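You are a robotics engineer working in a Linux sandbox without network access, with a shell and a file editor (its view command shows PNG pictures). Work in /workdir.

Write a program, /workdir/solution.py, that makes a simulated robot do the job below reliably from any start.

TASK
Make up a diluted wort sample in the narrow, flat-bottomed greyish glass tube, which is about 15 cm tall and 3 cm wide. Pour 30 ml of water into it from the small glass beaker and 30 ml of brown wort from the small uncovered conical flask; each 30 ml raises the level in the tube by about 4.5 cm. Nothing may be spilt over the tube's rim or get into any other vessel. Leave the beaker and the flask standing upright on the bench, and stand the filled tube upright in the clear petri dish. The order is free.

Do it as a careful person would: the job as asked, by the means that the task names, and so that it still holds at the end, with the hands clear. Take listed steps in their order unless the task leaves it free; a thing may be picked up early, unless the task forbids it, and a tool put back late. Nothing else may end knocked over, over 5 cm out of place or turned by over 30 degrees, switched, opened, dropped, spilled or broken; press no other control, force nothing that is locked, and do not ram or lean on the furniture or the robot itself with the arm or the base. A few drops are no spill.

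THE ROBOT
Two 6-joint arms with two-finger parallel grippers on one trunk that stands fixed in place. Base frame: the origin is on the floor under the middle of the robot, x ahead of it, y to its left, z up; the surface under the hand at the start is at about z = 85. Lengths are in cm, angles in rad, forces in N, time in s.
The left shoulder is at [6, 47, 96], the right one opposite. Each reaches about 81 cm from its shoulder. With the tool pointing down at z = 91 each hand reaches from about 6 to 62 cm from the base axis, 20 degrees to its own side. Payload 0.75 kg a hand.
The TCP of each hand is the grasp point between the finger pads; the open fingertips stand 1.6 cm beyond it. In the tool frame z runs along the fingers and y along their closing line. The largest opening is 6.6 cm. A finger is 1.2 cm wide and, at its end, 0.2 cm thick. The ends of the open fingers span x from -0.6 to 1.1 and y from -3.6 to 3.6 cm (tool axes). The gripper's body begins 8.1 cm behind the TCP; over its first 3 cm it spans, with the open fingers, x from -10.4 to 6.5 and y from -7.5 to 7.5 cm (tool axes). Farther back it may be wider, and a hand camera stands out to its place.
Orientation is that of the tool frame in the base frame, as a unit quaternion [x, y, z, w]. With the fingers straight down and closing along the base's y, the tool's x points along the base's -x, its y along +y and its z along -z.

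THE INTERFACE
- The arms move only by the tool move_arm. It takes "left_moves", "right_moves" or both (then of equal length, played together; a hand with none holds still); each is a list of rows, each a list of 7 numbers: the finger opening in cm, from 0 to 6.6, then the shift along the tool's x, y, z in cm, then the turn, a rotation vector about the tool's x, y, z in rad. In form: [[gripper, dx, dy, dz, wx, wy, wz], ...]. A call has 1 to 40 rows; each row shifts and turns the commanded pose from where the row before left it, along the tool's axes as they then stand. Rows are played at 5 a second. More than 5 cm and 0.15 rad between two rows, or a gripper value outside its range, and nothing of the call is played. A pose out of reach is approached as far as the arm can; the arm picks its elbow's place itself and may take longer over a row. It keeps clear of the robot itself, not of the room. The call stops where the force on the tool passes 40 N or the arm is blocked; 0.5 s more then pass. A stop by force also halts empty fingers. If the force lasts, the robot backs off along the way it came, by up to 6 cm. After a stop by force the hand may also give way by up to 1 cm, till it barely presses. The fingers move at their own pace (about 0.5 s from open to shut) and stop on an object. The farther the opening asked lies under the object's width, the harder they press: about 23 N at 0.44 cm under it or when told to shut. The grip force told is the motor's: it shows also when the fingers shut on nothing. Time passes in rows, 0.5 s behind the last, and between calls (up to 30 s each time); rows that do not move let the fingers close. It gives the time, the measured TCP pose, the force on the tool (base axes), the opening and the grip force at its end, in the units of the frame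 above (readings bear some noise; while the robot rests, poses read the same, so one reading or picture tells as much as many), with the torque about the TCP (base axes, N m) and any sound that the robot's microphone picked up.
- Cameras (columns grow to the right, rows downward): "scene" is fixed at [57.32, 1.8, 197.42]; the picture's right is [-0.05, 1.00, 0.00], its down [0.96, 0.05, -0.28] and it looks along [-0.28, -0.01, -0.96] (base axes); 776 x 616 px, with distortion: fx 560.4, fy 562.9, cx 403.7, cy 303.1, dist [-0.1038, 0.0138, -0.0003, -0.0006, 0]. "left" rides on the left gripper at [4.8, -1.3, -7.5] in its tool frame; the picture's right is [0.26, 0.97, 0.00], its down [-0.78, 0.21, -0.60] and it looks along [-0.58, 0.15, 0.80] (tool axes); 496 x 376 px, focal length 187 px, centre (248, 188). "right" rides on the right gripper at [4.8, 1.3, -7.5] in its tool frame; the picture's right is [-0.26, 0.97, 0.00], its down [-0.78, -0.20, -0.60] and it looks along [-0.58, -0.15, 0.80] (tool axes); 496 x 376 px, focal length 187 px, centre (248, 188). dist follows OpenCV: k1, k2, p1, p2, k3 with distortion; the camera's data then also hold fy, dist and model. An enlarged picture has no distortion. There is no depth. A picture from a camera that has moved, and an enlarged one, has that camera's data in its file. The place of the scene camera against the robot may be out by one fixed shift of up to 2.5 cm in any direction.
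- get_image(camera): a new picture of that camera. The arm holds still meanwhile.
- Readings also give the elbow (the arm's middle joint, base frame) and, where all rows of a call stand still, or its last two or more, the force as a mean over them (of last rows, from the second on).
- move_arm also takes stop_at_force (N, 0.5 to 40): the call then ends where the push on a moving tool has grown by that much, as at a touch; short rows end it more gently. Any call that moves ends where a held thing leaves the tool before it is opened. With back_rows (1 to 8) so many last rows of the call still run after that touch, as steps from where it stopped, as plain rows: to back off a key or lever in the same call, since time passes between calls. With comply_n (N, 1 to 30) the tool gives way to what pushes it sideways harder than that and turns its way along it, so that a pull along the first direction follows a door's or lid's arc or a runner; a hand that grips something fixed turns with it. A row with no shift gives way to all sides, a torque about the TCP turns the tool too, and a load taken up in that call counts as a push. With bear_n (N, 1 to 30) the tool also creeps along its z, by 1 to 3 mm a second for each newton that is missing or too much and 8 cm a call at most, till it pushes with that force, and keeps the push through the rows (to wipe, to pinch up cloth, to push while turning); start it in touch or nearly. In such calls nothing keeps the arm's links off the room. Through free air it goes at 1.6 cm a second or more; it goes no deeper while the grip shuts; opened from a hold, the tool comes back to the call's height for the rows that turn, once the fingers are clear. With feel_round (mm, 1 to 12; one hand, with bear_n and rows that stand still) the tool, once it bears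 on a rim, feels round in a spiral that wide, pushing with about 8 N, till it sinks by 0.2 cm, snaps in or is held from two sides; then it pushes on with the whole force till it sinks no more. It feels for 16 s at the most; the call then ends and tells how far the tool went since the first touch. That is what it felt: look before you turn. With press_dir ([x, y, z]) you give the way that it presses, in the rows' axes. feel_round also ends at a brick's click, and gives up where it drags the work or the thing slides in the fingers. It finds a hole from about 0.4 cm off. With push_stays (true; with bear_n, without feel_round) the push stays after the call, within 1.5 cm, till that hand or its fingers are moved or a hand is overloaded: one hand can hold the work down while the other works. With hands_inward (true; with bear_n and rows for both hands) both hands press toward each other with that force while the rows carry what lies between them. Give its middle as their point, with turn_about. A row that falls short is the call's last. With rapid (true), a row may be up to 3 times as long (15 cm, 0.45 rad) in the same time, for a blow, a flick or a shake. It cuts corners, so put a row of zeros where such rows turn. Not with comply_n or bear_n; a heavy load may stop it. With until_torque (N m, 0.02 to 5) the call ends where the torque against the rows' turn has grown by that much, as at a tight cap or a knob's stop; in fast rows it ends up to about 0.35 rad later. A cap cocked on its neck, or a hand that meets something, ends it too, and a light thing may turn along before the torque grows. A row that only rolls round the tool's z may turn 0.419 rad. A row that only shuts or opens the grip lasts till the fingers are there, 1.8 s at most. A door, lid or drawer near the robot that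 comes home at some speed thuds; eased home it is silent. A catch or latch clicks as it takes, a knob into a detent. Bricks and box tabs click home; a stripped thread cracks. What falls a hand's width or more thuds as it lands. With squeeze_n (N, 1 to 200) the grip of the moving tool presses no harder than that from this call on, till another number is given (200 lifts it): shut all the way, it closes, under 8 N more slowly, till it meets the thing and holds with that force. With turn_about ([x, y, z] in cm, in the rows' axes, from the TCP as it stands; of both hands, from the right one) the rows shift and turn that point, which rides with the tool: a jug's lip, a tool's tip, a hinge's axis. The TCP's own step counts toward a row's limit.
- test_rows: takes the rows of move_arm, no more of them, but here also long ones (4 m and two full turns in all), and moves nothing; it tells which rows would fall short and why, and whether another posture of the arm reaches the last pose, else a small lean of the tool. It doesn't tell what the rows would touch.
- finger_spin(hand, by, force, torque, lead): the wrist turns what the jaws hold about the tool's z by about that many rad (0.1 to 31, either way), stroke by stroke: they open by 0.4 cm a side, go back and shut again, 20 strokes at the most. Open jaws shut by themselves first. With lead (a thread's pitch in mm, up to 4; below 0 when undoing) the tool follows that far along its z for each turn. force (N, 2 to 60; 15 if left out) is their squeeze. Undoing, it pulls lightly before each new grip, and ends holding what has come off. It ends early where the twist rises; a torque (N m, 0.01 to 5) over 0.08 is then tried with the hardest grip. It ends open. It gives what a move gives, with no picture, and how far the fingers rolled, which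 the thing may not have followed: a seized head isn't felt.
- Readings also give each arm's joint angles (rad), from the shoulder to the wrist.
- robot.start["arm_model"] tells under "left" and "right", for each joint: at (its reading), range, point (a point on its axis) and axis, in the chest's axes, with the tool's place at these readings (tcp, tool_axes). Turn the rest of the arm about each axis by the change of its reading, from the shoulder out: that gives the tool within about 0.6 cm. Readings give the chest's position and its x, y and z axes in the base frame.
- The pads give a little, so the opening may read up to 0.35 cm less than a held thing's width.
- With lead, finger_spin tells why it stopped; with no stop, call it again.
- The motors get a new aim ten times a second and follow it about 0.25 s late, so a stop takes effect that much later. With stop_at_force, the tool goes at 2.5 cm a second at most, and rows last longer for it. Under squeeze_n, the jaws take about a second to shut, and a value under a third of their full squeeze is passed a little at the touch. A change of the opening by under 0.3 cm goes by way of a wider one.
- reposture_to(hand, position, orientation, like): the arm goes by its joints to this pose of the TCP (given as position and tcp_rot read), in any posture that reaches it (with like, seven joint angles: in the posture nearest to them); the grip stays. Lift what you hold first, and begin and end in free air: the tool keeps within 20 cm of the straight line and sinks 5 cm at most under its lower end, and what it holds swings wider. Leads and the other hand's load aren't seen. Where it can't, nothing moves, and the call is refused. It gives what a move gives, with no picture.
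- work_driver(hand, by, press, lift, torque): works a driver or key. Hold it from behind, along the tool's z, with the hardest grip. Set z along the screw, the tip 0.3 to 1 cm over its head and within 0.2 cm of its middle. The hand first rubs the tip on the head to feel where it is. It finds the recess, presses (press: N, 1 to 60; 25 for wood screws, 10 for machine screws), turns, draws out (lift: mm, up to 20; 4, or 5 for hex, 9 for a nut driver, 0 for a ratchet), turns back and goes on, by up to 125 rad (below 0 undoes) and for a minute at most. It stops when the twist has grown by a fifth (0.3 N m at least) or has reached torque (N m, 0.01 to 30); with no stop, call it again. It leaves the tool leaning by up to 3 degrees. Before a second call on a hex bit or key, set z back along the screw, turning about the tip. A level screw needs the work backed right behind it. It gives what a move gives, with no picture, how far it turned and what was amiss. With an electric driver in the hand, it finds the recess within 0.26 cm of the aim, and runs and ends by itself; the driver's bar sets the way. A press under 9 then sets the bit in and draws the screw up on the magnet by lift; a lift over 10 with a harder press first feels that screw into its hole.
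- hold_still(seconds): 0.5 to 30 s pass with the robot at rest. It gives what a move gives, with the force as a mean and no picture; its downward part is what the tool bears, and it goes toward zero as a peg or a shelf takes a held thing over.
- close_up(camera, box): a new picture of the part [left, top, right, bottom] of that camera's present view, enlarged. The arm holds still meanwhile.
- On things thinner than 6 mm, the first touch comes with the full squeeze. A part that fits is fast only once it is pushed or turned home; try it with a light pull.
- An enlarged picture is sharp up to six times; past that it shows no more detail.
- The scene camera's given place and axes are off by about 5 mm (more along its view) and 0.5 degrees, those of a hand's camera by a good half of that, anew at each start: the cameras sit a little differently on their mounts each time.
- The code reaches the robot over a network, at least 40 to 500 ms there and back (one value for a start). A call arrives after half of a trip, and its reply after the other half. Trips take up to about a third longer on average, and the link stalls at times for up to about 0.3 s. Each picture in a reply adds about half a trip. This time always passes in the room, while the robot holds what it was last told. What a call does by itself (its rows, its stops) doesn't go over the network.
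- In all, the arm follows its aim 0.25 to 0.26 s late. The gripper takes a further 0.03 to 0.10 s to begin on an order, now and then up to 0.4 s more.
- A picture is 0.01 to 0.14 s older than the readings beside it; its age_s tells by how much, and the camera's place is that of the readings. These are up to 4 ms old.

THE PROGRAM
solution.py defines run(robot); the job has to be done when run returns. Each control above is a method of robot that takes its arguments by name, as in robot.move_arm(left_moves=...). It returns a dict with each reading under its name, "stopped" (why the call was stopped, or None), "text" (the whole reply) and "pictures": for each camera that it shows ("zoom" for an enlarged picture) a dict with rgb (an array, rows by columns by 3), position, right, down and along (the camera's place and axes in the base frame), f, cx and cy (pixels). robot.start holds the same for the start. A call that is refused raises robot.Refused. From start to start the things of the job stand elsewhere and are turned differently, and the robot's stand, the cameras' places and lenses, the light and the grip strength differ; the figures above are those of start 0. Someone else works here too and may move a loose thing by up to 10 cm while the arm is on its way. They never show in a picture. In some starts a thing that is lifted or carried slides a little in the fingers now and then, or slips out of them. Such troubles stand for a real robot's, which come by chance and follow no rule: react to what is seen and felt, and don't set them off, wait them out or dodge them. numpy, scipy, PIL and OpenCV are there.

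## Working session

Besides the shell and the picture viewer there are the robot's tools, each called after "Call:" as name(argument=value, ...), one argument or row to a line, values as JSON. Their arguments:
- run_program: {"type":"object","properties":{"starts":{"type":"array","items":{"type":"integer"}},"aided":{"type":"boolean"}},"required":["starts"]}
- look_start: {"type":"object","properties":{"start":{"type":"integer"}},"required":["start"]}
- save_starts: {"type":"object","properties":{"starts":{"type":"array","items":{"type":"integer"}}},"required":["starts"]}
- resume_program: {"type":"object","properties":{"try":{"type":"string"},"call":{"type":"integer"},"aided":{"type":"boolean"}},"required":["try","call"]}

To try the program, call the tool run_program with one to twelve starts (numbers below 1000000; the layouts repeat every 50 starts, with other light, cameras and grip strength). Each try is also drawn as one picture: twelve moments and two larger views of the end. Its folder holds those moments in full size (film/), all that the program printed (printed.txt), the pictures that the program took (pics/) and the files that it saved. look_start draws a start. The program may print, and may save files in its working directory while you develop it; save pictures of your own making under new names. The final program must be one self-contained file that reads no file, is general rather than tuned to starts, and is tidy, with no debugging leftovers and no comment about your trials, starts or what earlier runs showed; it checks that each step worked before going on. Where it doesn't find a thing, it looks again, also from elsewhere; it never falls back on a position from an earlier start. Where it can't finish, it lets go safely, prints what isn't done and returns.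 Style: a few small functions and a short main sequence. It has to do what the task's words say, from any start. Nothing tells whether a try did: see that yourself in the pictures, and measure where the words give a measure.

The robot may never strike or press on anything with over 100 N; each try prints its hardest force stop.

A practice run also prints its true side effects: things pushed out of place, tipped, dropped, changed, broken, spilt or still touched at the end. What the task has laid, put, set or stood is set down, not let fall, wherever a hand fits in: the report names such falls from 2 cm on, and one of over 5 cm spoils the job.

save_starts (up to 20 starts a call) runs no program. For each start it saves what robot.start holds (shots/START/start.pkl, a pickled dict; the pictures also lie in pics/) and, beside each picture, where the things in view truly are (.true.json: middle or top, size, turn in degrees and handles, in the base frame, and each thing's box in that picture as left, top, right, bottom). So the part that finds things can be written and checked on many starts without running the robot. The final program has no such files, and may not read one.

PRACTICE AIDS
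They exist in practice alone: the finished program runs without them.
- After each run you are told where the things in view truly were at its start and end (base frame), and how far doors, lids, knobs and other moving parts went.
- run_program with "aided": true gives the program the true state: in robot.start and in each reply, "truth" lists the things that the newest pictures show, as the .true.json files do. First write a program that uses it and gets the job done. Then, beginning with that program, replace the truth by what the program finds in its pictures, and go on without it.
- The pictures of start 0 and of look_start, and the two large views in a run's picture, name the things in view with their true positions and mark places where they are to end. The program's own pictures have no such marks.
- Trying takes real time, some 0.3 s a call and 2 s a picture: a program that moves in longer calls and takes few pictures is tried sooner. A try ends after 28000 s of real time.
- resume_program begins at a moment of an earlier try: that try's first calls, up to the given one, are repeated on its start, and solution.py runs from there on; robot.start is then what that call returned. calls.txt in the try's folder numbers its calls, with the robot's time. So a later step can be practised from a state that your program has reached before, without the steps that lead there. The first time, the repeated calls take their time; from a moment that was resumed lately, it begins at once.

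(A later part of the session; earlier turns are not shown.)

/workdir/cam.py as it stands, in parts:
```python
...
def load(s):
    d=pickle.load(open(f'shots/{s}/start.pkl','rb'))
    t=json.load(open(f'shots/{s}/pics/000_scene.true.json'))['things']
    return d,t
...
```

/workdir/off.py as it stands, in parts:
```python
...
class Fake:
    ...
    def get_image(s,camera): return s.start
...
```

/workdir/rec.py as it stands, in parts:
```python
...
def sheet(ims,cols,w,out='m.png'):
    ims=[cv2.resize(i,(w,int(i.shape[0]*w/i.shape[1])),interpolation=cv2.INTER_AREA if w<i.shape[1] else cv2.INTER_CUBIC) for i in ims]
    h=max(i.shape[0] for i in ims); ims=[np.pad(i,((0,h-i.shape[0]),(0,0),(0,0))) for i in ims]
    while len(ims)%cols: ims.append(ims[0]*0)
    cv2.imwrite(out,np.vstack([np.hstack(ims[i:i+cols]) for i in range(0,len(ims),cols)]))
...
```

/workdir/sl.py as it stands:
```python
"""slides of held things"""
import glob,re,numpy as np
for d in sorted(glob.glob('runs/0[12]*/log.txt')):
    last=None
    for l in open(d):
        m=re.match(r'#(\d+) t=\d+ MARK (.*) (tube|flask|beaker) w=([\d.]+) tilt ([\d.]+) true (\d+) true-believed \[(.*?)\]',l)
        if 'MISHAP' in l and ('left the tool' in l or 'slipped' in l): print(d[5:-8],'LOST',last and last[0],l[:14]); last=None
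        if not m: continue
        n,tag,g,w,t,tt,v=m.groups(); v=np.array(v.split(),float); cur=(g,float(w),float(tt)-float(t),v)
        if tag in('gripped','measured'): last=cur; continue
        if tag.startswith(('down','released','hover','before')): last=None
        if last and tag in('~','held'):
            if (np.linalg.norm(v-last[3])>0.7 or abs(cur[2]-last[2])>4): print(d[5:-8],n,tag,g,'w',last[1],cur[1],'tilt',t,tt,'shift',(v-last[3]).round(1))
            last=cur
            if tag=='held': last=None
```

Call:
run_program(
  starts=[3029,3080,3131,3182,3233,3284,3335,3387,3438,3489],
  aided=true,
)

```text
start 3029: the program ran to its end; ended at 636 s after 339 calls; force stops 0; side effects: none; picture: runs/038_start3029/film.png
truly, at the start (base frame, cm): small beaker middle [39.0, -5.6, 89.8], turned -156.0 degrees; comparison tube middle [34.3, 4.1, 92.5], turned -63.0 degrees; culture bench top [55.0, -40.0, 85.0], turned -180.0 degrees; small wort flask middle [39.2, 15.5, 92.1], turned -30.0 degrees; petri dish middle [68.3, -15.3, 85.7], turned -106.0 degrees; paper cover middle [35.5, 59.6, 101.3], turned -177.0 degrees; paper cover middle [47.2, 43.0, 101.0], turned -177.0 degrees; paper cover middle [47.1, 54.5, 100.9], turned -155.0 degrees; large wort flask middle [35.5, 59.6, 93.8], turned -177.0 degrees; paper cover middle [47.4, 67.5, 100.9], turned -157.0 degrees; large wort flask middle [47.2, 43.0, 93.8], turned -177.0 degrees; large water flask middle [47.1, 54.5, 93.8], turned -155.0 degrees; paper cover middle [39.3, 32.3, 89.3], turned 180.0 degrees; large water flask middle [47.4, 67.5, 93.8], turned -157.0 degrees; bath lid middle [64.8, 47.1, 104.4], turned -160.0 degrees; bath ring middle [64.8, 47.1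, 103.2], turned -180.0 degrees
truly, at the end (base frame, cm): small beaker middle [39.6, -4.8, 89.8], turned -156.0 degrees; comparison tube middle [68.4, -14.1, 92.9], turned -54.0 degrees; culture bench top [55.0, -40.0, 85.0], turned -180.0 degrees; small wort flask middle [39.8, 16.1, 92.1], turned -28.0 degrees; petri dish middle [68.3, -15.3, 85.7], turned -107.0 degrees; paper cover middle [39.3, 32.3, 89.3], turned 180.0 degrees; paper cover middle [47.2, 43.0, 101.0], turned -177.0 degrees; paper cover middle [35.5, 59.6, 101.3], turned -177.0 degrees
truly, parts that move: bath temperature dial turns from 0 (shut) to 300 (open) degrees: 0 at the start, 0 to 0 on the way, 0 at the end; bath power button slides from 0 (shut) to 2 (open) mm: -0 at the start, -0 to -0 on the way, -0 at the end; second bench drawer slides from 0 (shut) to 360 (open) mm: 30 at the start, 30 to 30 on the way, 30 at the end
Done: the tube stands in the dish, filled to 9.0 cm.

start 3080: the program ran to its end; ended at 947 s after 403 calls; force stops 0; side effects: beaker tipped; spilled 65 ml or g; beaker was dropped, not set down; something was spilt; picture: runs/038_start3080/film.png
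truly, at the start (base frame, cm): small beaker middle [48.4, 14.5, 89.8], turned 15.0 degrees; comparison tube middle [37.6, 19.9, 92.5], turned -37.0 degrees; culture bench top [55.0, -25.0, 85.0], turned -180.0 degrees; small wort flask middle [48.9, 42.4, 92.1], turned 104.0 degrees; petri dish middle [54.6, -11.3, 85.7], turned 7.0 degrees; paper cover middle [47.2, 58.0, 101.0], turned -177.0 degrees; paper cover middle [39.3, 47.3, 89.3], turned 180.0 degrees; thin glass rod middle [56.9, -50.8, 109.2], turned 180.0 degrees; hot plate dial middle [44.4, -58.5, 93.1], turned to 0.0 degrees (shut 0.0, open 270.0); indicator flask middle [56.4, -51.0, 104.5], turned 180.0 degrees; paper cover middle [35.5, 74.6, 101.3], turned -177.0 degrees; paper cover middle [47.1, 69.5, 100.9], turned -155.0 degrees; large wort flask middle [47.2, 58.0, 93.8], turned -177.0 degrees; bath lid middle [64.8, 44.5, 104.4], turned -126.0 degrees; bath ring middle [64.8, 44.5, 103.2], turned -180.0 degrees; large wort flask middle [35.5, 74.6, 93.8], turned -177.0 degrees
truly, at the end (base frame, cm): small beaker middle [56.7, -1.2, 88.7], turned -92.0 degrees; comparison tube middle [37.8, 19.9, 92.5], turned -38.0 degrees; culture bench top [55.0, -25.0, 85.0], turned -180.0 degrees; small wort flask middle [50.0, 41.6, 92.1], turned 101.0 degrees; petri dish middle [54.6, -11.3, 85.7], turned 7.0 degrees; paper cover middle [39.3, 47.3, 89.3], turned 180.0 degrees
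truly, parts that move: hot plate dial turns from 0 (shut) to 270 (open) degrees: 0 at the start, 0 to 0 on the way, 0 at the end; bath temperature dial turns from 0 (shut) to 300 (open) degrees: 0 at the start, 0 to 0 on the way, 0 at the end; bath power button slides from 0 (shut) to 2 (open) mm: -0 at the start, -0 to -0 on the way, -0 at the end; second bench drawer slides from 0 (shut) to 360 (open) mm: 30 at the start, 30 to 30 on the way, 30 at the end
Mishap: stopped in row 13 (left hand): the held thing left the tool; the commanded pose is now the measured one
Mishap: not seen standing on the bench: beaker
Mishap: not seen standing on the bench: beaker
Mishap: not seen standing on the bench: beaker
Mishap: not seen standing on the bench: beaker
Mishap: not seen standing on the bench: beaker
Mishap: not seen standing on the bench: beaker
Not done: pouring the water, standing the tube in the dish

start 3131: the program ran to its end; ended at 635 s after 367 calls; force stops 0; side effects: none; picture: runs/038_start3131/film.png
truly, at the start (base frame, cm): small beaker middle [37.4, 2.6, 89.8], turned 20.0 degrees; comparison tube middle [51.7, 20.5, 92.5], turned -153.0 degrees; culture bench top [55.0, -30.0, 85.0], turned -180.0 degrees; small wort flask middle [35.6, 29.2, 92.1], turned -67.0 degrees; petri dish middle [64.3, -3.5, 85.7], turned 44.0 degrees; paper cover middle [47.2, 53.0, 101.0], turned -177.0 degrees; paper cover middle [35.5, 69.6, 101.3], turned -177.0 degrees; paper cover middle [39.3, 42.3, 89.3], turned 180.0 degrees; paper cover middle [47.1, 64.5, 100.9], turned -155.0 degrees; thin glass rod middle [56.9, -55.8, 109.2], turned 180.0 degrees; large wort flask middle [47.2, 53.0, 93.8], turned -177.0 degrees; indicator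 flask middle [56.4, -56.0, 104.5], turned 180.0 degrees; hot plate dial middle [44.4, -63.5, 93.1], turned to 0.0 degrees (shut 0.0, open 270.0); large wort flask middle [35.5, 69.6, 93.8], turned -177.0 degrees; large water flask middle [47.1, 64.5, 93.8], turned -155.0 degrees; bath lid middle [64.8, 39.5, 104.4], turned -126.0 degrees
truly, at the end (base frame, cm): small beaker middle [42.2, -25.1, 89.8], turned 35.0 degrees; comparison tube middle [64.2, -3.5, 92.9], turned 164.0 degrees; culture bench top [55.0, -30.0, 85.0], turned -180.0 degrees; small wort flask middle [35.7, 28.4, 92.1], turned -67.0 degrees; petri dish middle [64.3, -3.5, 85.7], turned 44.0 degrees; paper cover middle [39.3, 42.3, 89.3], turned 180.0 degrees
truly, parts that move: hot plate dial turns from 0 (shut) to 270 (open) degrees: 0 at the start, 0 to 0 on the way, 0 at the end; bath temperature dial turns from 0 (shut) to 300 (open) degrees: 0 at the start, 0 to 0 on the way, 0 at the end; bath power button slides from 0 (shut) to 2 (open) mm: -0 at the start, -0 to -0 on the way, -0 at the end; second bench drawer slides from 0 (shut) to 360 (open) mm: 30 at the start, 30 to 30 on the way, 30 at the end
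Done: the tube stands in the dish, filled to 9.1 cm.

start 3182: the program ran to its end; ended at 664 s after 338 calls; force stops 0; side effects: none; picture: runs/038_start3182/film.png
truly, at the start (base frame, cm): small beaker middle [42.4, -10.1, 89.8], turned 105.0 degrees; comparison tube middle [44.8, 15.6, 92.5], turned 164.0 degrees; culture bench top [55.0, -30.0, 85.0], turned -180.0 degrees; small wort flask middle [48.0, 34.3, 92.1], turned 89.0 degrees; petri dish middle [61.7, 5.1, 85.7], turned 106.0 degrees; paper cover middle [47.2, 53.0, 101.0], turned -177.0 degrees; paper cover middle [35.5, 69.6, 101.3], turned -177.0 degrees; paper cover middle [39.3, 42.3, 89.3], turned 180.0 degrees; paper cover middle [47.1, 64.5, 100.9], turned -155.0 degrees; thin glass rod middle [56.9, -55.8, 109.2], turned 180.0 degrees; large wort flask middle [47.2, 53.0, 93.8], turned -177.0 degrees; indicator flask middle [56.4, -56.0, 104.5], turned 180.0 degrees; hot plate dial middle [44.4, -63.5, 93.1], turned to 0.0 degrees (shut 0.0, open 270.0); large wort flask middle [35.5, 69.6, 93.8], turned -177.0 degrees; large water flask middle [47.1, 64.5, 93.8], turned -155.0 degrees; bath lid middle [64.8, 39.5, 104.4], turned -126.0 degrees
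truly, at the end (base frame, cm): small beaker middle [42.8, -10.0, 89.8], turned 112.0 degrees; comparison tube middle [62.2, 4.8, 92.9], turned -143.0 degrees; culture bench top [55.0, -30.0, 85.0], turned -180.0 degrees; small wort flask middle [47.8, 35.1, 92.1], turned 87.0 degrees; petri dish middle [61.7, 5.1, 85.7], turned 106.0 degrees; paper cover middle [39.3, 42.3, 89.3], turned 180.0 degrees
truly, parts that move: hot plate dial turns from 0 (shut) to 270 (open) degrees: 0 at the start, 0 to 0 on the way, 0 at the end; bath temperature dial turns from 0 (shut) to 300 (open) degrees: 0 at the start, 0 to 0 on the way, 0 at the end; bath power button slides from 0 (shut) to 2 (open) mm: -0 at the start, -0 to -0 on the way, -0 at the end; second bench drawer slides from 0 (shut) to 360 (open) mm: 30 at the start, 30 to 30 on the way, 30 at the end; third bench drawer slides from 0 (shut) to 360 (open) mm: 0 at the start, 0 to 0 on the way, 0 at the end; fourth bench drawer slides from 0 (shut) to 360 (open) mm: 0 at the start, 0 to 0 on the way, 0 at the end
Mishap: stopped in row 12 (left hand): the held thing left the tool; the commanded pose is now the measured one
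Done: the tube stands in the dish, filled to 9.4 cm.

start 3233: the program ran to its end; ended at 704 s after 374 calls; force stops 0; side effects: none; picture: runs/038_start3233/film.png
truly, at the start (base frame, cm): small beaker middle [36.8, -6.6, 89.8], turned -97.0 degrees; comparison tube middle [38.5, 16.9, 92.5], turned 50.0 degrees; culture bench top [55.0, -30.0, 85.0], turned -180.0 degrees; small wort flask middle [48.7, 20.6, 92.1], turned -106.0 degrees; petri dish middle [55.7, -2.3, 85.7], turned -176.0 degrees; paper cover middle [47.2, 53.0, 101.0], turned -177.0 degrees; paper cover middle [35.5, 69.6, 101.3], turned -177.0 degrees; paper cover middle [39.3, 42.3, 89.3], turned 180.0 degrees; paper cover middle [47.1, 64.5, 100.9], turned -155.0 degrees; thin glass rod middle [56.9, -55.8, 109.2], turned 180.0 degrees; large wort flask middle [47.2, 53.0, 93.8], turned -177.0 degrees; indicator flask middle [56.4, -56.0, 104.5], turned 180.0 degrees; hot plate dial middle [44.4, -63.5, 93.1], turned to 0.0 degrees (shut 0.0, open 270.0); large wort flask middle [35.5, 69.6, 93.8], turned -177.0 degrees; large water flask middle [47.1, 64.5, 93.8], turned -155.0 degrees; bath lid middle [64.8, 39.5, 104.4], turned -126.0 degrees
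truly, at the end (base frame, cm): small beaker middle [37.3, -6.7, 89.8], turned -91.0 degrees; comparison tube middle [55.9, -2.5, 92.9], turned 88.0 degrees; culture bench top [55.0, -30.0, 85.0], turned -180.0 degrees; small wort flask middle [48.7, 20.0, 92.1], turned -108.0 degrees; petri dish middle [55.7, -2.3, 85.7], turned -176.0 degrees; paper cover middle [39.3, 42.3, 89.3], turned 180.0 degrees
truly, parts that move: hot plate dial turns from 0 (shut) to 270 (open) degrees: 0 at the start, 0 to 0 on the way, 0 at the end; bath temperature dial turns from 0 (shut) to 300 (open) degrees: 0 at the start, 0 to 0 on the way, 0 at the end; bath power button slides from 0 (shut) to 2 (open) mm: -0 at the start, -0 to -0 on the way, -0 at the end; second bench drawer slides from 0 (shut) to 360 (open) mm: 30 at the start, 30 to 30 on the way, 30 at the end
Mishap: the dish is not seen where it was
Done: the tube stands in the dish, filled to 9.8 cm.

start 3284: the program ran to its end; ended at 724 s after 402 calls; force stops 0; side effects: none; picture: runs/038_start3284/film.png
truly, at the start (base frame, cm): small beaker middle [38.2, 4.2, 89.8], turned 69.0 degrees; comparison tube middle [39.9, 14.1, 92.5], turned 148.0 degrees; culture bench top [60.0, -25.0, 85.0], turned -180.0 degrees; small wort flask middle [53.9, 43.3, 92.1], turned -170.0 degrees; petri dish middle [69.6, 9.3, 85.7], turned 18.0 degrees; paper cover middle [52.2, 58.0, 101.0], turned -177.0 degrees; paper cover middle [44.3, 47.3, 89.3], turned 180.0 degrees; hot plate dial middle [49.4, -58.5, 93.1], turned to 0.0 degrees (shut 0.0, open 270.0); paper cover middle [40.5, 74.6, 101.3], turned -177.0 degrees; thin glass rod middle [61.9, -50.8, 109.2], turned 180.0 degrees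; paper cover middle [52.1, 69.5, 100.9], turned -155.0 degrees; indicator flask middle [61.4, -51.0, 104.5], turned 180.0 degrees; large wort flask middle [52.2, 58.0, 93.8], turned -177.0 degrees; large wort flask middle [40.5, 74.6, 93.8], turned -177.0 degrees; large water flask middle [52.1, 69.5, 93.8], turned -155.0 degrees; bath temperature dial middle [59.7, 27.4, 94.9], turned to 0.0 degrees (shut 0.0, open 300.0)
truly, at the end (base frame, cm): small beaker middle [38.5, 4.2, 89.8], turned 63.0 degrees; comparison tube middle [69.1, 9.4, 92.9], turned 150.0 degrees; culture bench top [60.0, -25.0, 85.0], turned -180.0 degrees; small wort flask middle [53.9, 43.8, 92.1], turned -170.0 degrees; petri dish middle [69.6, 9.3, 85.7], turned 18.0 degrees
truly, parts that move: hot plate dial turns from 0 (shut) to 270 (open) degrees: 0 at the start, 0 to 0 on the way, 0 at the end; bath temperature dial turns from 0 (shut) to 300 (open) degrees: 0 at the start, 0 to 0 on the way, 0 at the end; bath power button slides from 0 (shut) to 2 (open) mm: -0 at the start, -0 to -0 on the way, -0 at the end; third bench drawer slides from 0 (shut) to 360 (open) mm: 0 at the start, 0 to 0 on the way, 0 at the end; second bench drawer slides from 0 (shut) to 360 (open) mm: 30 at the start, 30 to 30 on the way, 30 at the end
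Mishap: there is no free way to handle the flask
Mishap: there is no free way to handle the flask
Mishap: there is no free way to handle the flask
Mishap: the dish is not seen where it was
Done: the tube stands in the dish, filled to 9.4 cm.

start 3335: the program ran to its end; ended at 723 s after 329 calls; force stops 0; side effects: none; picture: runs/038_start3335/film.png
truly, at the start (base frame, cm): small beaker middle [37.4, -13.9, 89.8], turned -171.0 degrees; comparison tube middle [41.6, 10.2, 92.5], turned -163.0 degrees; culture bench top [55.0, -35.0, 85.0], turned -180.0 degrees; small wort flask middle [37.9, 26.9, 92.1], turned -120.0 degrees; petri dish middle [56.9, -24.3, 85.7], turned -29.0 degrees; paper cover middle [47.2, 48.0, 101.0], turned -177.0 degrees; paper cover middle [35.5, 64.6, 101.3], turned -177.0 degrees; paper cover middle [47.1, 59.5, 100.9], turned -155.0 degrees; paper cover middle [39.3, 37.3, 89.3], turned 180.0 degrees; large wort flask middle [47.2, 48.0, 93.8], turned -177.0 degrees; large wort flask middle [35.5, 64.6, 93.8], turned -177.0 degrees; large water flask middle [47.1, 59.5, 93.8], turned -155.0 degrees; paper cover middle [47.4, 72.5, 100.9], turned -157.0 degrees; bath lid middle [64.8, 52.1, 104.4], turned -160.0 degrees; bath ring middle [64.8, 52.1, 103.2], turned -180.0 degrees; bath lid middle [64.8, 34.5, 104.4], turned -126.0 degrees
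truly, at the end (base frame, cm): small beaker middle [37.4, -13.9, 89.8], turned -168.0 degrees; comparison tube middle [56.6, -24.0, 92.9], turned -138.0 degrees; culture bench top [55.0, -35.0, 85.0], turned -180.0 degrees; small wort flask middle [38.2, 26.4, 92.1], turned -119.0 degrees; petri dish middle [56.9, -24.3, 85.7], turned -29.0 degrees; paper cover middle [39.3, 37.3, 89.3], turned 180.0 degrees; paper cover middle [47.2, 48.0, 101.0], turned -177.0 degrees
truly, parts that move: bath temperature dial turns from 0 (shut) to 300 (open) degrees: 0 at the start, 0 to 0 on the way, 0 at the end; bath power button slides from 0 (shut) to 2 (open) mm: -0 at the start, -0 to -0 on the way, -0 at the end; second bench drawer slides from 0 (shut) to 360 (open) mm: 30 at the start, 30 to 30 on the way, 30 at the end
Done: the tube stands in the dish, filled to 9.3 cm.

start 3387: the program ran to its end; ended at 695 s after 399 calls; force stops 0; side effects: none; picture: runs/038_start3387/film.png
truly, at the start (base frame, cm): small beaker middle [47.9, 2.0, 89.8], turned -161.0 degrees; comparison tube middle [57.1, 14.1, 92.5], turned 25.0 degrees; culture bench top [60.0, -35.0, 85.0], turned 180.0 degrees; small wort flask middle [53.4, 30.9, 92.1], turned -7.0 degrees; petri dish middle [57.4, -17.0, 85.7], turned -2.0 degrees; paper cover middle [40.5, 64.6, 101.3], turned -177.0 degrees; paper cover middle [52.2, 48.0, 101.0], turned -177.0 degrees; paper cover middle [52.1, 59.5, 100.9], turned -156.0 degrees; paper cover middle [44.3, 37.3, 89.3], turned 180.0 degrees; large wort flask middle [40.5, 64.6, 93.8], turned -177.0 degrees; large wort flask middle [52.2, 48.0, 93.8], turned -177.0 degrees; large water flask middle [52.1,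 59.5, 93.8], turned -156.0 degrees; paper cover middle [52.4, 72.5, 100.9], turned -157.0 degrees; bath lid middle [69.8, 52.1, 104.4], turned -160.0 degrees; large water flask middle [52.4, 72.5, 93.8], turned -157.0 degrees; bath ring middle [69.8, 52.1, 103.2], turned 180.0 degrees
truly, at the end (base frame, cm): small beaker middle [44.4, 18.4, 89.8], turned -168.0 degrees; comparison tube middle [57.2, -17.1, 92.9], turned -26.0 degrees; culture bench top [60.0, -35.0, 85.0], turned 180.0 degrees; small wort flask middle [52.9, 2.0, 92.1], turned -114.0 degrees; petri dish middle [57.4, -17.0, 85.7], turned -2.0 degrees; paper cover middle [44.3, 37.3, 89.3], turned 180.0 degrees
truly, parts that move: bath temperature dial turns from 0 (shut) to 300 (open) degrees: 0 at the start, 0 to 0 on the way, 0 at the end; bath power button slides from 0 (shut) to 2 (open) mm: -0 at the start, -0 to -0 on the way, -0 at the end; third bench drawer slides from 0 (shut) to 360 (open) mm: 0 at the start, 0 to 0 on the way, 0 at the end; second bench drawer slides from 0 (shut) to 360 (open) mm: 30 at the start, 30 to 30 on the way, 30 at the end
Done: the tube stands in the dish, filled to 9.6 cm.

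start 3438: the program ran to its end; ended at 668 s after 348 calls; force stops 0; side effects: none; picture: runs/038_start3438/film.png
truly, at the start (base frame, cm): small beaker middle [33.0, -1.2, 89.8], turned 108.0 degrees; comparison tube middle [40.9, 9.3, 92.5], turned -106.0 degrees; culture bench top [55.0, -40.0, 85.0], turned 180.0 degrees; small wort flask middle [42.4, 21.2, 92.1], turned 114.0 degrees; petri dish middle [67.0, -12.8, 85.7], turned 63.0 degrees; paper cover middle [35.5, 59.6, 101.3], turned -177.0 degrees; paper cover middle [47.2, 43.0, 101.0], turned -177.0 degrees; paper cover middle [47.1, 54.5, 100.9], turned -156.0 degrees; large wort flask middle [35.5, 59.6, 93.8], turned -177.0 degrees; large wort flask middle [47.2, 43.0, 93.8], turned -177.0 degrees; paper cover middle [47.4, 67.5, 100.9], turned -157.0 degrees; paper cover middle [39.3, 32.3, 89.3], turned 180.0 degrees; large water flask middle [47.1, 54.5, 93.8], turned -156.0 degrees; large water flask middle [47.4, 67.5, 93.8], turned -157.0 degrees; bath lid middle [64.8, 47.1, 104.4], turned -160.0 degrees; bath ring middle [64.8, 47.1, 103.2], turned 180.0 degrees
truly, at the end (base frame, cm): small beaker middle [33.9, -0.9, 89.8], turned 109.0 degrees; comparison tube middle [67.6, -13.1, 92.9], turned 171.0 degrees; culture bench top [55.0, -40.0, 85.0], turned 180.0 degrees; small wort flask middle [42.4, 20.6, 92.1], turned 111.0 degrees; petri dish middle [67.0, -12.8, 85.7], turned 63.0 degrees; paper cover middle [39.3, 32.3, 89.3], turned 180.0 degrees; paper cover middle [47.2, 43.0, 101.0], turned -177.0 degrees; paper cover middle [35.5, 59.6, 101.3], turned -177.0 degrees
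truly, parts that move: bath temperature dial turns from 0 (shut) to 300 (open) degrees: 0 at the start, 0 to 0 on the way, 0 at the end; bath power button slides from 0 (shut) to 2 (open) mm: -0 at the start, -0 to -0 on the way, -0 at the end; second bench drawer slides from 0 (shut) to 360 (open) mm: 30 at the start, 30 to 30 on the way, 30 at the end; third bench drawer slides from 0 (shut) to 360 (open) mm: 0 at the start, 0 to 0 on the way, 0 at the end
Mishap: stopped in row 10 (left hand): the held thing left the tool; the commanded pose is now the measured one
Done: the tube stands in the dish, filled to 9.4 cm.

start 3489: the program ran to its end; ended at 791 s after 356 calls; force stops 1, the hardest at 40 N; side effects: none; picture: runs/038_start3489/film.png
truly, at the start (base frame, cm): small beaker middle [37.6, -3.9, 89.8], turned 75.0 degrees; comparison tube middle [43.3, 13.2, 92.5], turned -45.0 degrees; culture bench top [55.0, -30.0, 85.0], turned -180.0 degrees; small wort flask middle [37.4, 26.7, 92.1], turned -161.0 degrees; petri dish middle [58.3, -15.7, 85.7], turned 116.0 degrees; paper cover middle [47.2, 53.0, 101.0], turned -177.0 degrees; paper cover middle [35.5, 69.6, 101.3], turned -177.0 degrees; paper cover middle [39.3, 42.3, 89.3], turned 180.0 degrees; paper cover middle [47.1, 64.5, 100.9], turned -155.0 degrees; thin glass rod middle [56.9, -55.8, 109.2], turned 180.0 degrees; large wort flask middle [47.2, 53.0, 93.8], turned -177.0 degrees; indicator flask middle [56.4, -56.0, 104.5], turned 180.0 degrees; hot plate dial middle [44.4, -63.5, 93.1], turned to 0.0 degrees (shut 0.0, open 270.0); large wort flask middle [35.5, 69.6, 93.8], turned -177.0 degrees; large water flask middle [47.1, 64.5, 93.8], turned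 -155.0 degrees; bath lid middle [64.8, 39.5, 104.4], turned -126.0 degrees
truly, at the end (base frame, cm): small beaker middle [38.2, -4.0, 89.8], turned 73.0 degrees; comparison tube middle [58.7, -14.9, 92.9], turned -89.0 degrees; culture bench top [55.0, -30.0, 85.0], turned -180.0 degrees; small wort flask middle [37.6, 26.1, 92.1], turned -161.0 degrees; petri dish middle [58.3, -15.7, 85.7], turned 116.0 degrees; paper cover middle [39.3, 42.3, 89.3], turned 180.0 degrees
truly, parts that move: hot plate dial turns from 0 (shut) to 270 (open) degrees: 0 at the start, 0 to 0 on the way, 0 at the end; bath temperature dial turns from 0 (shut) to 300 (open) degrees: 0 at the start, 0 to 0 on the way, 0 at the end; bath power button slides from 0 (shut) to 2 (open) mm: -0 at the start, -0 to -0 on the way, -0 at the end; second bench drawer slides from 0 (shut) to 360 (open) mm: 30 at the start, 30 to 30 on the way, 30 at the end; third bench drawer slides from 0 (shut) to 360 (open) mm: 0 at the start, 0 to 0 on the way, 0 at the end
Done: the tube stands in the dish, filled to 9.5 cm.
```

```bash
cd /workdir; grep -B12 -m1 MISHAP runs/038_start3080/log.txt | grep -v ' fit ' | cut -c1-170; echo; grep -e ' plan ' -e ' watch ' -e MISHAP -e station runs/038_start3284/log.txt | cut -c1-150 | tail -32
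```

```text
#194 t=463 survey [('flask', array([-0.34,  0.26])), ('beaker', array([-0.27,  0.37])), ('dish', array([-0.35,  0.43])), ('tube', array([-0.38,  0.32]))]
#194 t=463 plan beaker left 1 [ 1.45  2.74  0.13  5.5  16.36 -0.02 -0.04] -0.01 [0.78 2.41 0.78 1.36 0.99 1.01 1.02 1.51]
#194 t=463 watch [ 1.13 26.92 28.49  0.99] -0.26 [0.97 0.98 2.01 4.56 7.65]
#200 t=486 MARK hover beaker w=6.59 tilt 0.3 true 0 true-believed [ 0.4  -0.4  -4.89] lag [-0.12  0.01 -0.07]
#204 t=492 MARK before grip beaker w=6.59 tilt 0.3 true 0 true-believed [ 0.23 -0.39  0.07] lag [ 0.03  0.02 -0.  ]
#206 t=494 MARK gripped beaker w=0.39 tilt 0.4 true 1 true-believed [ 0.85 -0.22 -0.03] lag [-0.04  0.07  0.16]
#207 t=496 MARK ~ beaker w=0.23 tilt 0.7 true 23 true-believed [ 2.36 -0.89 -3.54] lag [ 0.05  0.11 -0.24]
#207 t=496 MARK lifted beaker w=0.23 tilt 0.7 true 23 true-believed [ 2.36 -0.89 -3.54] lag [ 0.05  0.11 -0.24]
#208 t=500 move_arm TEXT ['heard: thud', 'stopped in row 13 (left hand): the held thing left the tool; the commanded pose is now the measured one'] stopped in row 13 (lef
#208 t=500 MISHAP stopped in row 13 (left hand): the held thing left the tool; the commanded pose is now the measured one

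#62 t=191 watch [-0.11 28.   26.    0.91] -1.94 [0.48 0.38 1.86 3.96 4.7 ]
#62 t=191 station beaker [53. 14. 85.] -0.67
#62 t=191 plan tube left -1 [ 0.27  1.2   0.38  6.9   6.27 -0.78 -0.15] -2.12 [1.09 0.99 0.53 0.03 0.53 0.27]
#62 t=191 station tube [53. 14. 85.] -1.67
#62 t=191 plan flask left 1 [ 0.31 -0.7  -1.07 16.22 17.   -0.57 -0.26] -1.69 [1.57 0.1  1.57 0.08 1.77 0.89 2.01 1.05]
#62 t=191 watch [-0.1  28.   26.04  0.81] -0.69 [0.89 1.5  0.95 4.29 1.21]
#62 t=191 station flask [49.  18.5 85. ] -0.32
#62 t=191 plan beaker left 1 [ 1.15  4.35  0.07 17.   12.6   0.18 -0.01] -0.25 [0.95 3.12 0.82 0.87 0.82 1.   1.14 1.42]
#62 t=191 watch [ 0.15 28.   26.    0.8 ] -1.31 [0.54 0.64 2.29 4.3  4.68]
#62 t=191 station beaker [49.  18.5 85. ] -0.57
#62 t=191 plan tube left -1 [ 0.17  1.54  0.02 17.    9.82 -0.15 -0.32] -2.33 [1.8  1.04 0.47 0.05 0.47 0.16]
#62 t=191 station tube [49.  18.5 85. ] -1.54
#62 t=191 plan tube left 1 [ 0.58 -2.77 -0.04 17.   16.8   0.13  0.03] 0.16 [1.53 1.44 1.61 2.58 1.61 2.48]
#98 t=275 plan flask left 1 [ 0.19 -0.79 -1.21 16.48 13.15 -0.07  0.05] -1.71 [ 1.71  0.13  1.25 -0.03  1.25  1.44  2.26  1.8 ]
#98 t=275 watch [-0.25 27.42 34.    0.84] -0.61 [0.94 2.02 0.99 5.2  0.86]
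#98 t=275 plan flask left 1 [ 0.27 -0.82 -1.17 16.2  17.    0.33 -0.78] -4.29 [ 1.69  0.1   1.14 -0.6   1.    0.04]
#98 t=275 MISHAP there is no free way to handle the flask
#103 t=275 plan flask left 1 [ 0.22 -0.78 -1.12 14.54 13.61 -0.06  0.41] -1.89 [ 1.73  0.11  1.73 -0.09  1.99  1.27  2.2   1.79]
#103 t=275 watch [-0.21 26.76 33.94  0.86] -0.65 [0.87 1.86 0.97 5.   0.85]
#103 t=275 plan flask left -1 [ 0.17  2.34 -0.42 14.02  6.88  0.2  -0.01] -4.2 [ 1.78  0.13  0.77 -0.65  0.77  0.15]
#103 t=275 MISHAP there is no free way to handle the flask
#108 t=275 plan flask left 1 [ 0.26 -0.78 -1.21 13.89 11.43  0.   -0.18] -1.91 [ 1.72  0.13  1.65 -0.12  1.65  1.39  2.21  1.77]
#108 t=275 watch [-0.15 27.14 34.    0.85] -0.66 [0.92 1.97 0.99 5.11 0.86]
#108 t=275 plan flask left -1 [ 0.19  2.29 -0.81 17.   14.23  0.75 -0.72] -4.43 [ 1.75  0.1   1.15 -0.72  1.15  0.22]
#108 t=275 MISHAP there is no free way to handle the flask
#113 t=275 plan flask left 1 [ 0.28 -1.01 -1.   14.81 12.84 -0.02 -0.12] -1.21 [1.87 0.25 1.56 0.13 1.56 1.56 2.21 1.77]
#113 t=275 watch [-0.13 27.2  33.94  0.84] -0.67 [0.93 1.97 0.97 5.13 0.85]
#217 t=423 plan beaker left 1 [ 1.16  4.35 -0.24 16.99 15.06 -0.03 -0.01] -0.2 [0.93 1.04 0.81 0.89 0.9  1.43 1.45 2.09]
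#217 t=423 watch [ 0.45 27.85 26.    0.92] -0.47 [0.93 1.   2.6  3.95 6.96]
#309 t=583 plan tube left 1 [ 0.18 -1.7   0.03  9.73 14.23 -0.3  -0.7 ] -2.5 [ 1.67  0.88  0.38  0.57  0.38 -0.1 ]
#329 t=615 MISHAP the dish is not seen where it was
#356 t=652 plan tube left -1 [ 0.21  1.35  0.18 10.39 13.69 -0.68  0.13] -2.18 [ 1.48  1.22  0.42  0.57  0.42 -0.05]
```

```bash
cd /workdir; cat > k13.py <<'E'
import sys,rec,glob,numpy as np, collections
rows=[]
for d in sorted(glob.glob('runs/02[2358]*')+glob.glob('runs/03*')):
    try: E=rec.load(d)
    except Exception: continue
    for i,m in enumerate(E):
        if m['call']=='mark' and m['mark']=='gripped':
            g=m['glass']; a=m['arm']
            l=next((e for e in E[i:i+5] if e['call']=='mark' and e['mark']=='lifted'),None)
            if l is None: continue
            mv=[e for e in E[:i] if e['call']=='move_arm'][-2:]+[next(e for e in E[i:] if e['call']=='move_arm')]
            off=[np.array(x['truth'][g]['centre'])-x['tool'][:3,3] for x in (m,l)]
            rows.append((g,d[5:],[e['read'][a+'_grip_width'] for e in mv],[e['read'][a+'_gripper_force'] for e in mv],m['truth'][g]['tilt'],l['truth'][g]['tilt'],round(float((off[1]-off[0])[2]),1),round(float(-m['tool'][2,2]),2),len(mv[2]['kw'][a+'_moves'])))
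for g in ('beaker','flask','tube'):
    R=[r for r in rows if r[0]==g]; dw=np.array([r[2][2]-r[2][1] for r in R]); print(g,len(R),'dw',np.percentile(dw,[0,2,10,50,90,100]),'w',np.percentile([r[2][2] for r in R],[0,2,10,50,90,100]))
    for r in R:
        if r[5]-r[4]>3 or r[6]<-.5 or (g=='beaker' and abs(r[2][2]-r[2][1])>0.08): print('  ',*r[1:])
E
python3 k13.py; python3 sl.py 2>&1 | tail -20
```

```text
beaker 102 dw [-0.16 -0.1  -0.06  0.    0.    0.01] w [0.23 0.3  0.33 0.42 0.6  0.71]
   022_start56 [5.07, 0.68, 0.58] [0.1, 26.8, 27.0] 1 4 -0.2 0.86 5
   023_start37 [3.04, 0.71, 0.55] [0.2, 21.2, 21.0] 1 7 -0.1 0.85 14
   025_start425 [5.12, 0.71, 0.61] [0.5, 33.0, 33.3] 1 2 -0.0 0.84 14
   028_start789 [0.51, 0.42, 0.36] [8.5, 33.1, 32.8] 2 6 -0.2 0.93 5
   033_start808 [5.02, 0.43, 0.4] [0.1, 32.3, 33.0] 1 9 -2.7 0.92 13
   034_start1210 [4.78, 0.54, 0.46] [0.1, 23.6, 23.3] 1 3 -0.1 0.89 5
   038_start3080 [5.11, 0.39, 0.23] [0.1, 20.6, 21.2] 1 23 -3.5 0.99 5
flask 75 dw [-0.11 -0.04 -0.03  0.    0.    0.  ] w [3.2  3.2  3.24 3.31 3.43 3.5 ]
tube 170 dw [-0.31 -0.13 -0.01  0.    0.    0.02] w [2.54 2.74 2.85 2.92 3.05 3.13]
   022_start5 [5.0, 2.73, 2.65] [0.0, 29.7, 29.7] 1 1 -2.1 0.17 14
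   023_start21 [5.11, 3.08, 2.92] [0.1, 28.6, 27.6] 1 2 -3.1 0.68 14
   025_start37 [5.1, 2.9, 2.89] [0.0, 21.0, 20.9] 1 0 -1.1 0.66 11
   028_start372 [3.89, 2.88, 2.88] [0.1, 28.1, 27.7] 0 1 -1.5 0.52 11
   028_start686 [5.11, 2.85, 2.54] [0.0, 32.9, 32.7] 1 12 -2.7 0.49 11
   028_start789 [5.1, 2.88, 2.85] [0.1, 33.3, 32.4] 1 1 -2.7 0.52 14
   034_start1374 [4.99, 3.01, 2.86] [0.0, 33.3, 33.0] 0 3 -2.0 0.74 8
   037_start2218 [4.52, 3.0, 2.89] [0.0, 23.1, 23.1] 0 2 -3.6 0.67 12
025_start111 118 ~ flask w 3.5 3.5 tilt 52.4 52 shift [-0.4 -0.8 -0.7]
025_start111 194 ~ flask w 3.48 3.48 tilt 1.2 1 shift [0.4 0.7 0.8]
025_start37 48 ~ tube w 2.9 2.89 tilt 1.1 0 shift [ 0.2 -0.1 -1.1]
025_start372 280 ~ beaker w 0.36 0.36 tilt 0.5 8 shift [ 0.2 -1.1  0.2]
025_start425 286 ~ beaker w 0.46 0.46 tilt 0.7 7 shift [0.3 0.3 0.1]
025_start425 287 ~ beaker w 0.46 0.37 tilt 0.7 11 shift [0.1 0.2 0. ]
028_start111 85 ~ flask w 3.42 3.42 tilt 52.8 53 shift [-0.2 -0.8 -0.7]
028_start111 155 ~ flask w 3.42 3.42 tilt 0.8 1 shift [0.3 0.8 0.7]
028_start372 48 ~ tube w 2.88 2.88 tilt 1.1 1 shift [-0.   0.  -1.5]
028_start372 LOST flask #78 t=162 MISH
028_start372 LOST flask #95 t=198 MISH
028_start372 LOST flask #115 t=240 MIS
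028_start529 100 ~ flask w 3.47 3.47 tilt 52.4 52 shift [-0.9  0.2 -0.1]
028_start529 173 ~ flask w 3.45 3.45 tilt 1.1 1 shift [ 0.7 -0.3  0.4]
028_start529 209 ~ beaker w 0.37 0.37 tilt 42.7 43 shift [-0.6  0.5  0.1]
028_start633 262 ~ beaker w 0.55 0.54 tilt 0.6 6 shift [ 0.2 -0.8  0.2]
028_start686 95 ~ tube w 2.85 2.54 tilt 0.7 12 shift [ 0.2 -0.1 -2.7]
028_start789 203 ~ beaker w 0.42 0.36 tilt 0.2 6 shift [-0.   0.2 -0.2]
028_start789 204 ~ beaker w 0.36 0.36 tilt 43.5 49 shift [ 0.5 -0.1  0.6]
028_start789 299 ~ tube w 2.88 2.85 tilt 0.4 1 shift [-0.  -0.2 -2.7]
```

```bash
cd /workdir; grep -A1 "gripped beaker" runs/033_start808/log.txt | cut -c1-130; cat > solution.py <<'E'
import sys; sys.path.insert(0,'/workdir')
import rec, numpy as np
def run(robot):
    C={e['n']:e for e in rec.load('/workdir/runs/038_start3080') if 'kw' in e}
    robot.get_image(camera='left')
    r=robot.move_arm(**C[207]['kw'])
    p=robot.get_image(camera='left'); print(r['left_grip_width'],[t for t in p['truth'] if t['name']=='small beaker'])
E
```

```text
#180 t=317 MARK gripped beaker w=0.43 tilt 0.1 true 1 true-believed [-0.11 -0.73  0.27] lag [-0.04 -0.05 -0.12]
#181 t=321 MARK ~ beaker w=0.40 tilt 0.6 true 9 true-believed [ 0.48 -0.77 -2.4 ] lag [ 0.26 -0.21 -0.58]
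```

Call:
resume_program(
  try="038_start3080",
  call=206,
  aided=true,
)

```text
start 3080: the program ran to its end; ended at 498 s after 3 calls; force stops 0; side effects: beaker is still touched; picture: runs/039_start3080/film.png
truly, at the start (base frame, cm): small beaker middle [48.4, 14.5, 89.8], turned 15.0 degrees; comparison tube middle [37.6, 19.9, 92.5], turned -37.0 degrees; culture bench top [55.0, -25.0, 85.0], turned -180.0 degrees; small wort flask middle [48.9, 42.4, 92.1], turned 104.0 degrees; petri dish middle [54.6, -11.3, 85.7], turned 7.0 degrees; paper cover middle [47.2, 58.0, 101.0], turned -177.0 degrees; paper cover middle [39.3, 47.3, 89.3], turned 180.0 degrees; thin glass rod middle [56.9, -50.8, 109.2], turned 180.0 degrees; hot plate dial middle [44.4, -58.5, 93.1], turned to 0.0 degrees (shut 0.0, open 270.0); indicator flask middle [56.4, -51.0, 104.5], turned 180.0 degrees; paper cover middle [35.5, 74.6, 101.3], turned -177.0 degrees; paper cover middle [47.1, 69.5, 100.9], turned -155.0 degrees; large wort flask middle [47.2, 58.0, 93.8], turned -177.0 degrees; bath lid middle [64.8, 44.5, 104.4], turned -126.0 degrees; bath ring middle [64.8, 44.5, 103.2], turned -180.0 degrees; large wort flask middle [35.5, 74.6, 93.8], turned -177.0 degrees
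truly, at the end (base frame, cm): small beaker middle [39.4, 6.3, 91.1], turned -41.0 degrees; comparison tube middle [37.8, 19.9, 92.5], turned -38.0 degrees; culture bench top [55.0, -25.0, 85.0], turned -180.0 degrees; small wort flask middle [50.0, 41.6, 92.1], turned 101.0 degrees; petri dish middle [54.6, -11.3, 85.7], turned 7.0 degrees; bath power button middle [55.4, 21.7, 95.2], slid to -0.0 (shut 0.0, open 0.2); bath temperature dial middle [54.7, 27.4, 94.9], turned to 0.0 degrees (shut 0.0, open 300.0); third bench drawer middle [43.8, -4.5, 71.6], slid to 0.0 (shut 0.0, open 36.0); bath ring middle [64.8, 26.9, 103.2], turned -180.0 degrees; bath lid middle [64.8, 26.9, 104.4], turned -132.0 degrees; second bench drawer middle [40.8, 38.5, 71.6], slid to 3.0 (shut 0.0, open 36.0); paper cover middle [39.3, 47.3, 89.3], turned 180.0 degrees; bath ring middle [79.6, 26.9, 103.2], turned -180.0 degrees; bath lid middle [79.6, 26.9, 104.4], turned -155.0 degrees
truly, parts that move: hot plate dial turns from 0 (shut) to 270 (open) degrees: 0 at the start, 0 to 0 on the way, 0 at the end; bath temperature dial turns from 0 (shut) to 300 (open) degrees: 0 at the start, 0 to 0 on the way, 0 at the end; bath power button slides from 0 (shut) to 2 (open) mm: -0 at the start, -0 to -0 on the way, -0 at the end; second bench drawer slides from 0 (shut) to 360 (open) mm: 30 at the start, 30 to 30 on the way, 30 at the end; third bench drawer slides from 0 (shut) to 360 (open) mm: 0 at the start, 0 to 0 on the way, 0 at the end
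0.35 [{'name': 'small beaker', 'centre': [39.4, 6.3, 91.0], 'size': [7.7, 7.5, 9.6], 'yaw': -41.0, 'tilt': 22, 'foot_top_z': [84.9, 97.2]}]
```

```bash
cd /workdir; python3 -c "
import rec,cv2,glob
f=[x for x in sorted(glob.glob('runs/039*/pics/*left.png')) if '000_' not in x]; print(f); rec.sheet([cv2.imread(x)[::-1,::-1].copy() for x in f],2,700)"
```

```text
['runs/039_start3080/pics/243_left.png', 'runs/039_start3080/pics/245_left.png']
```

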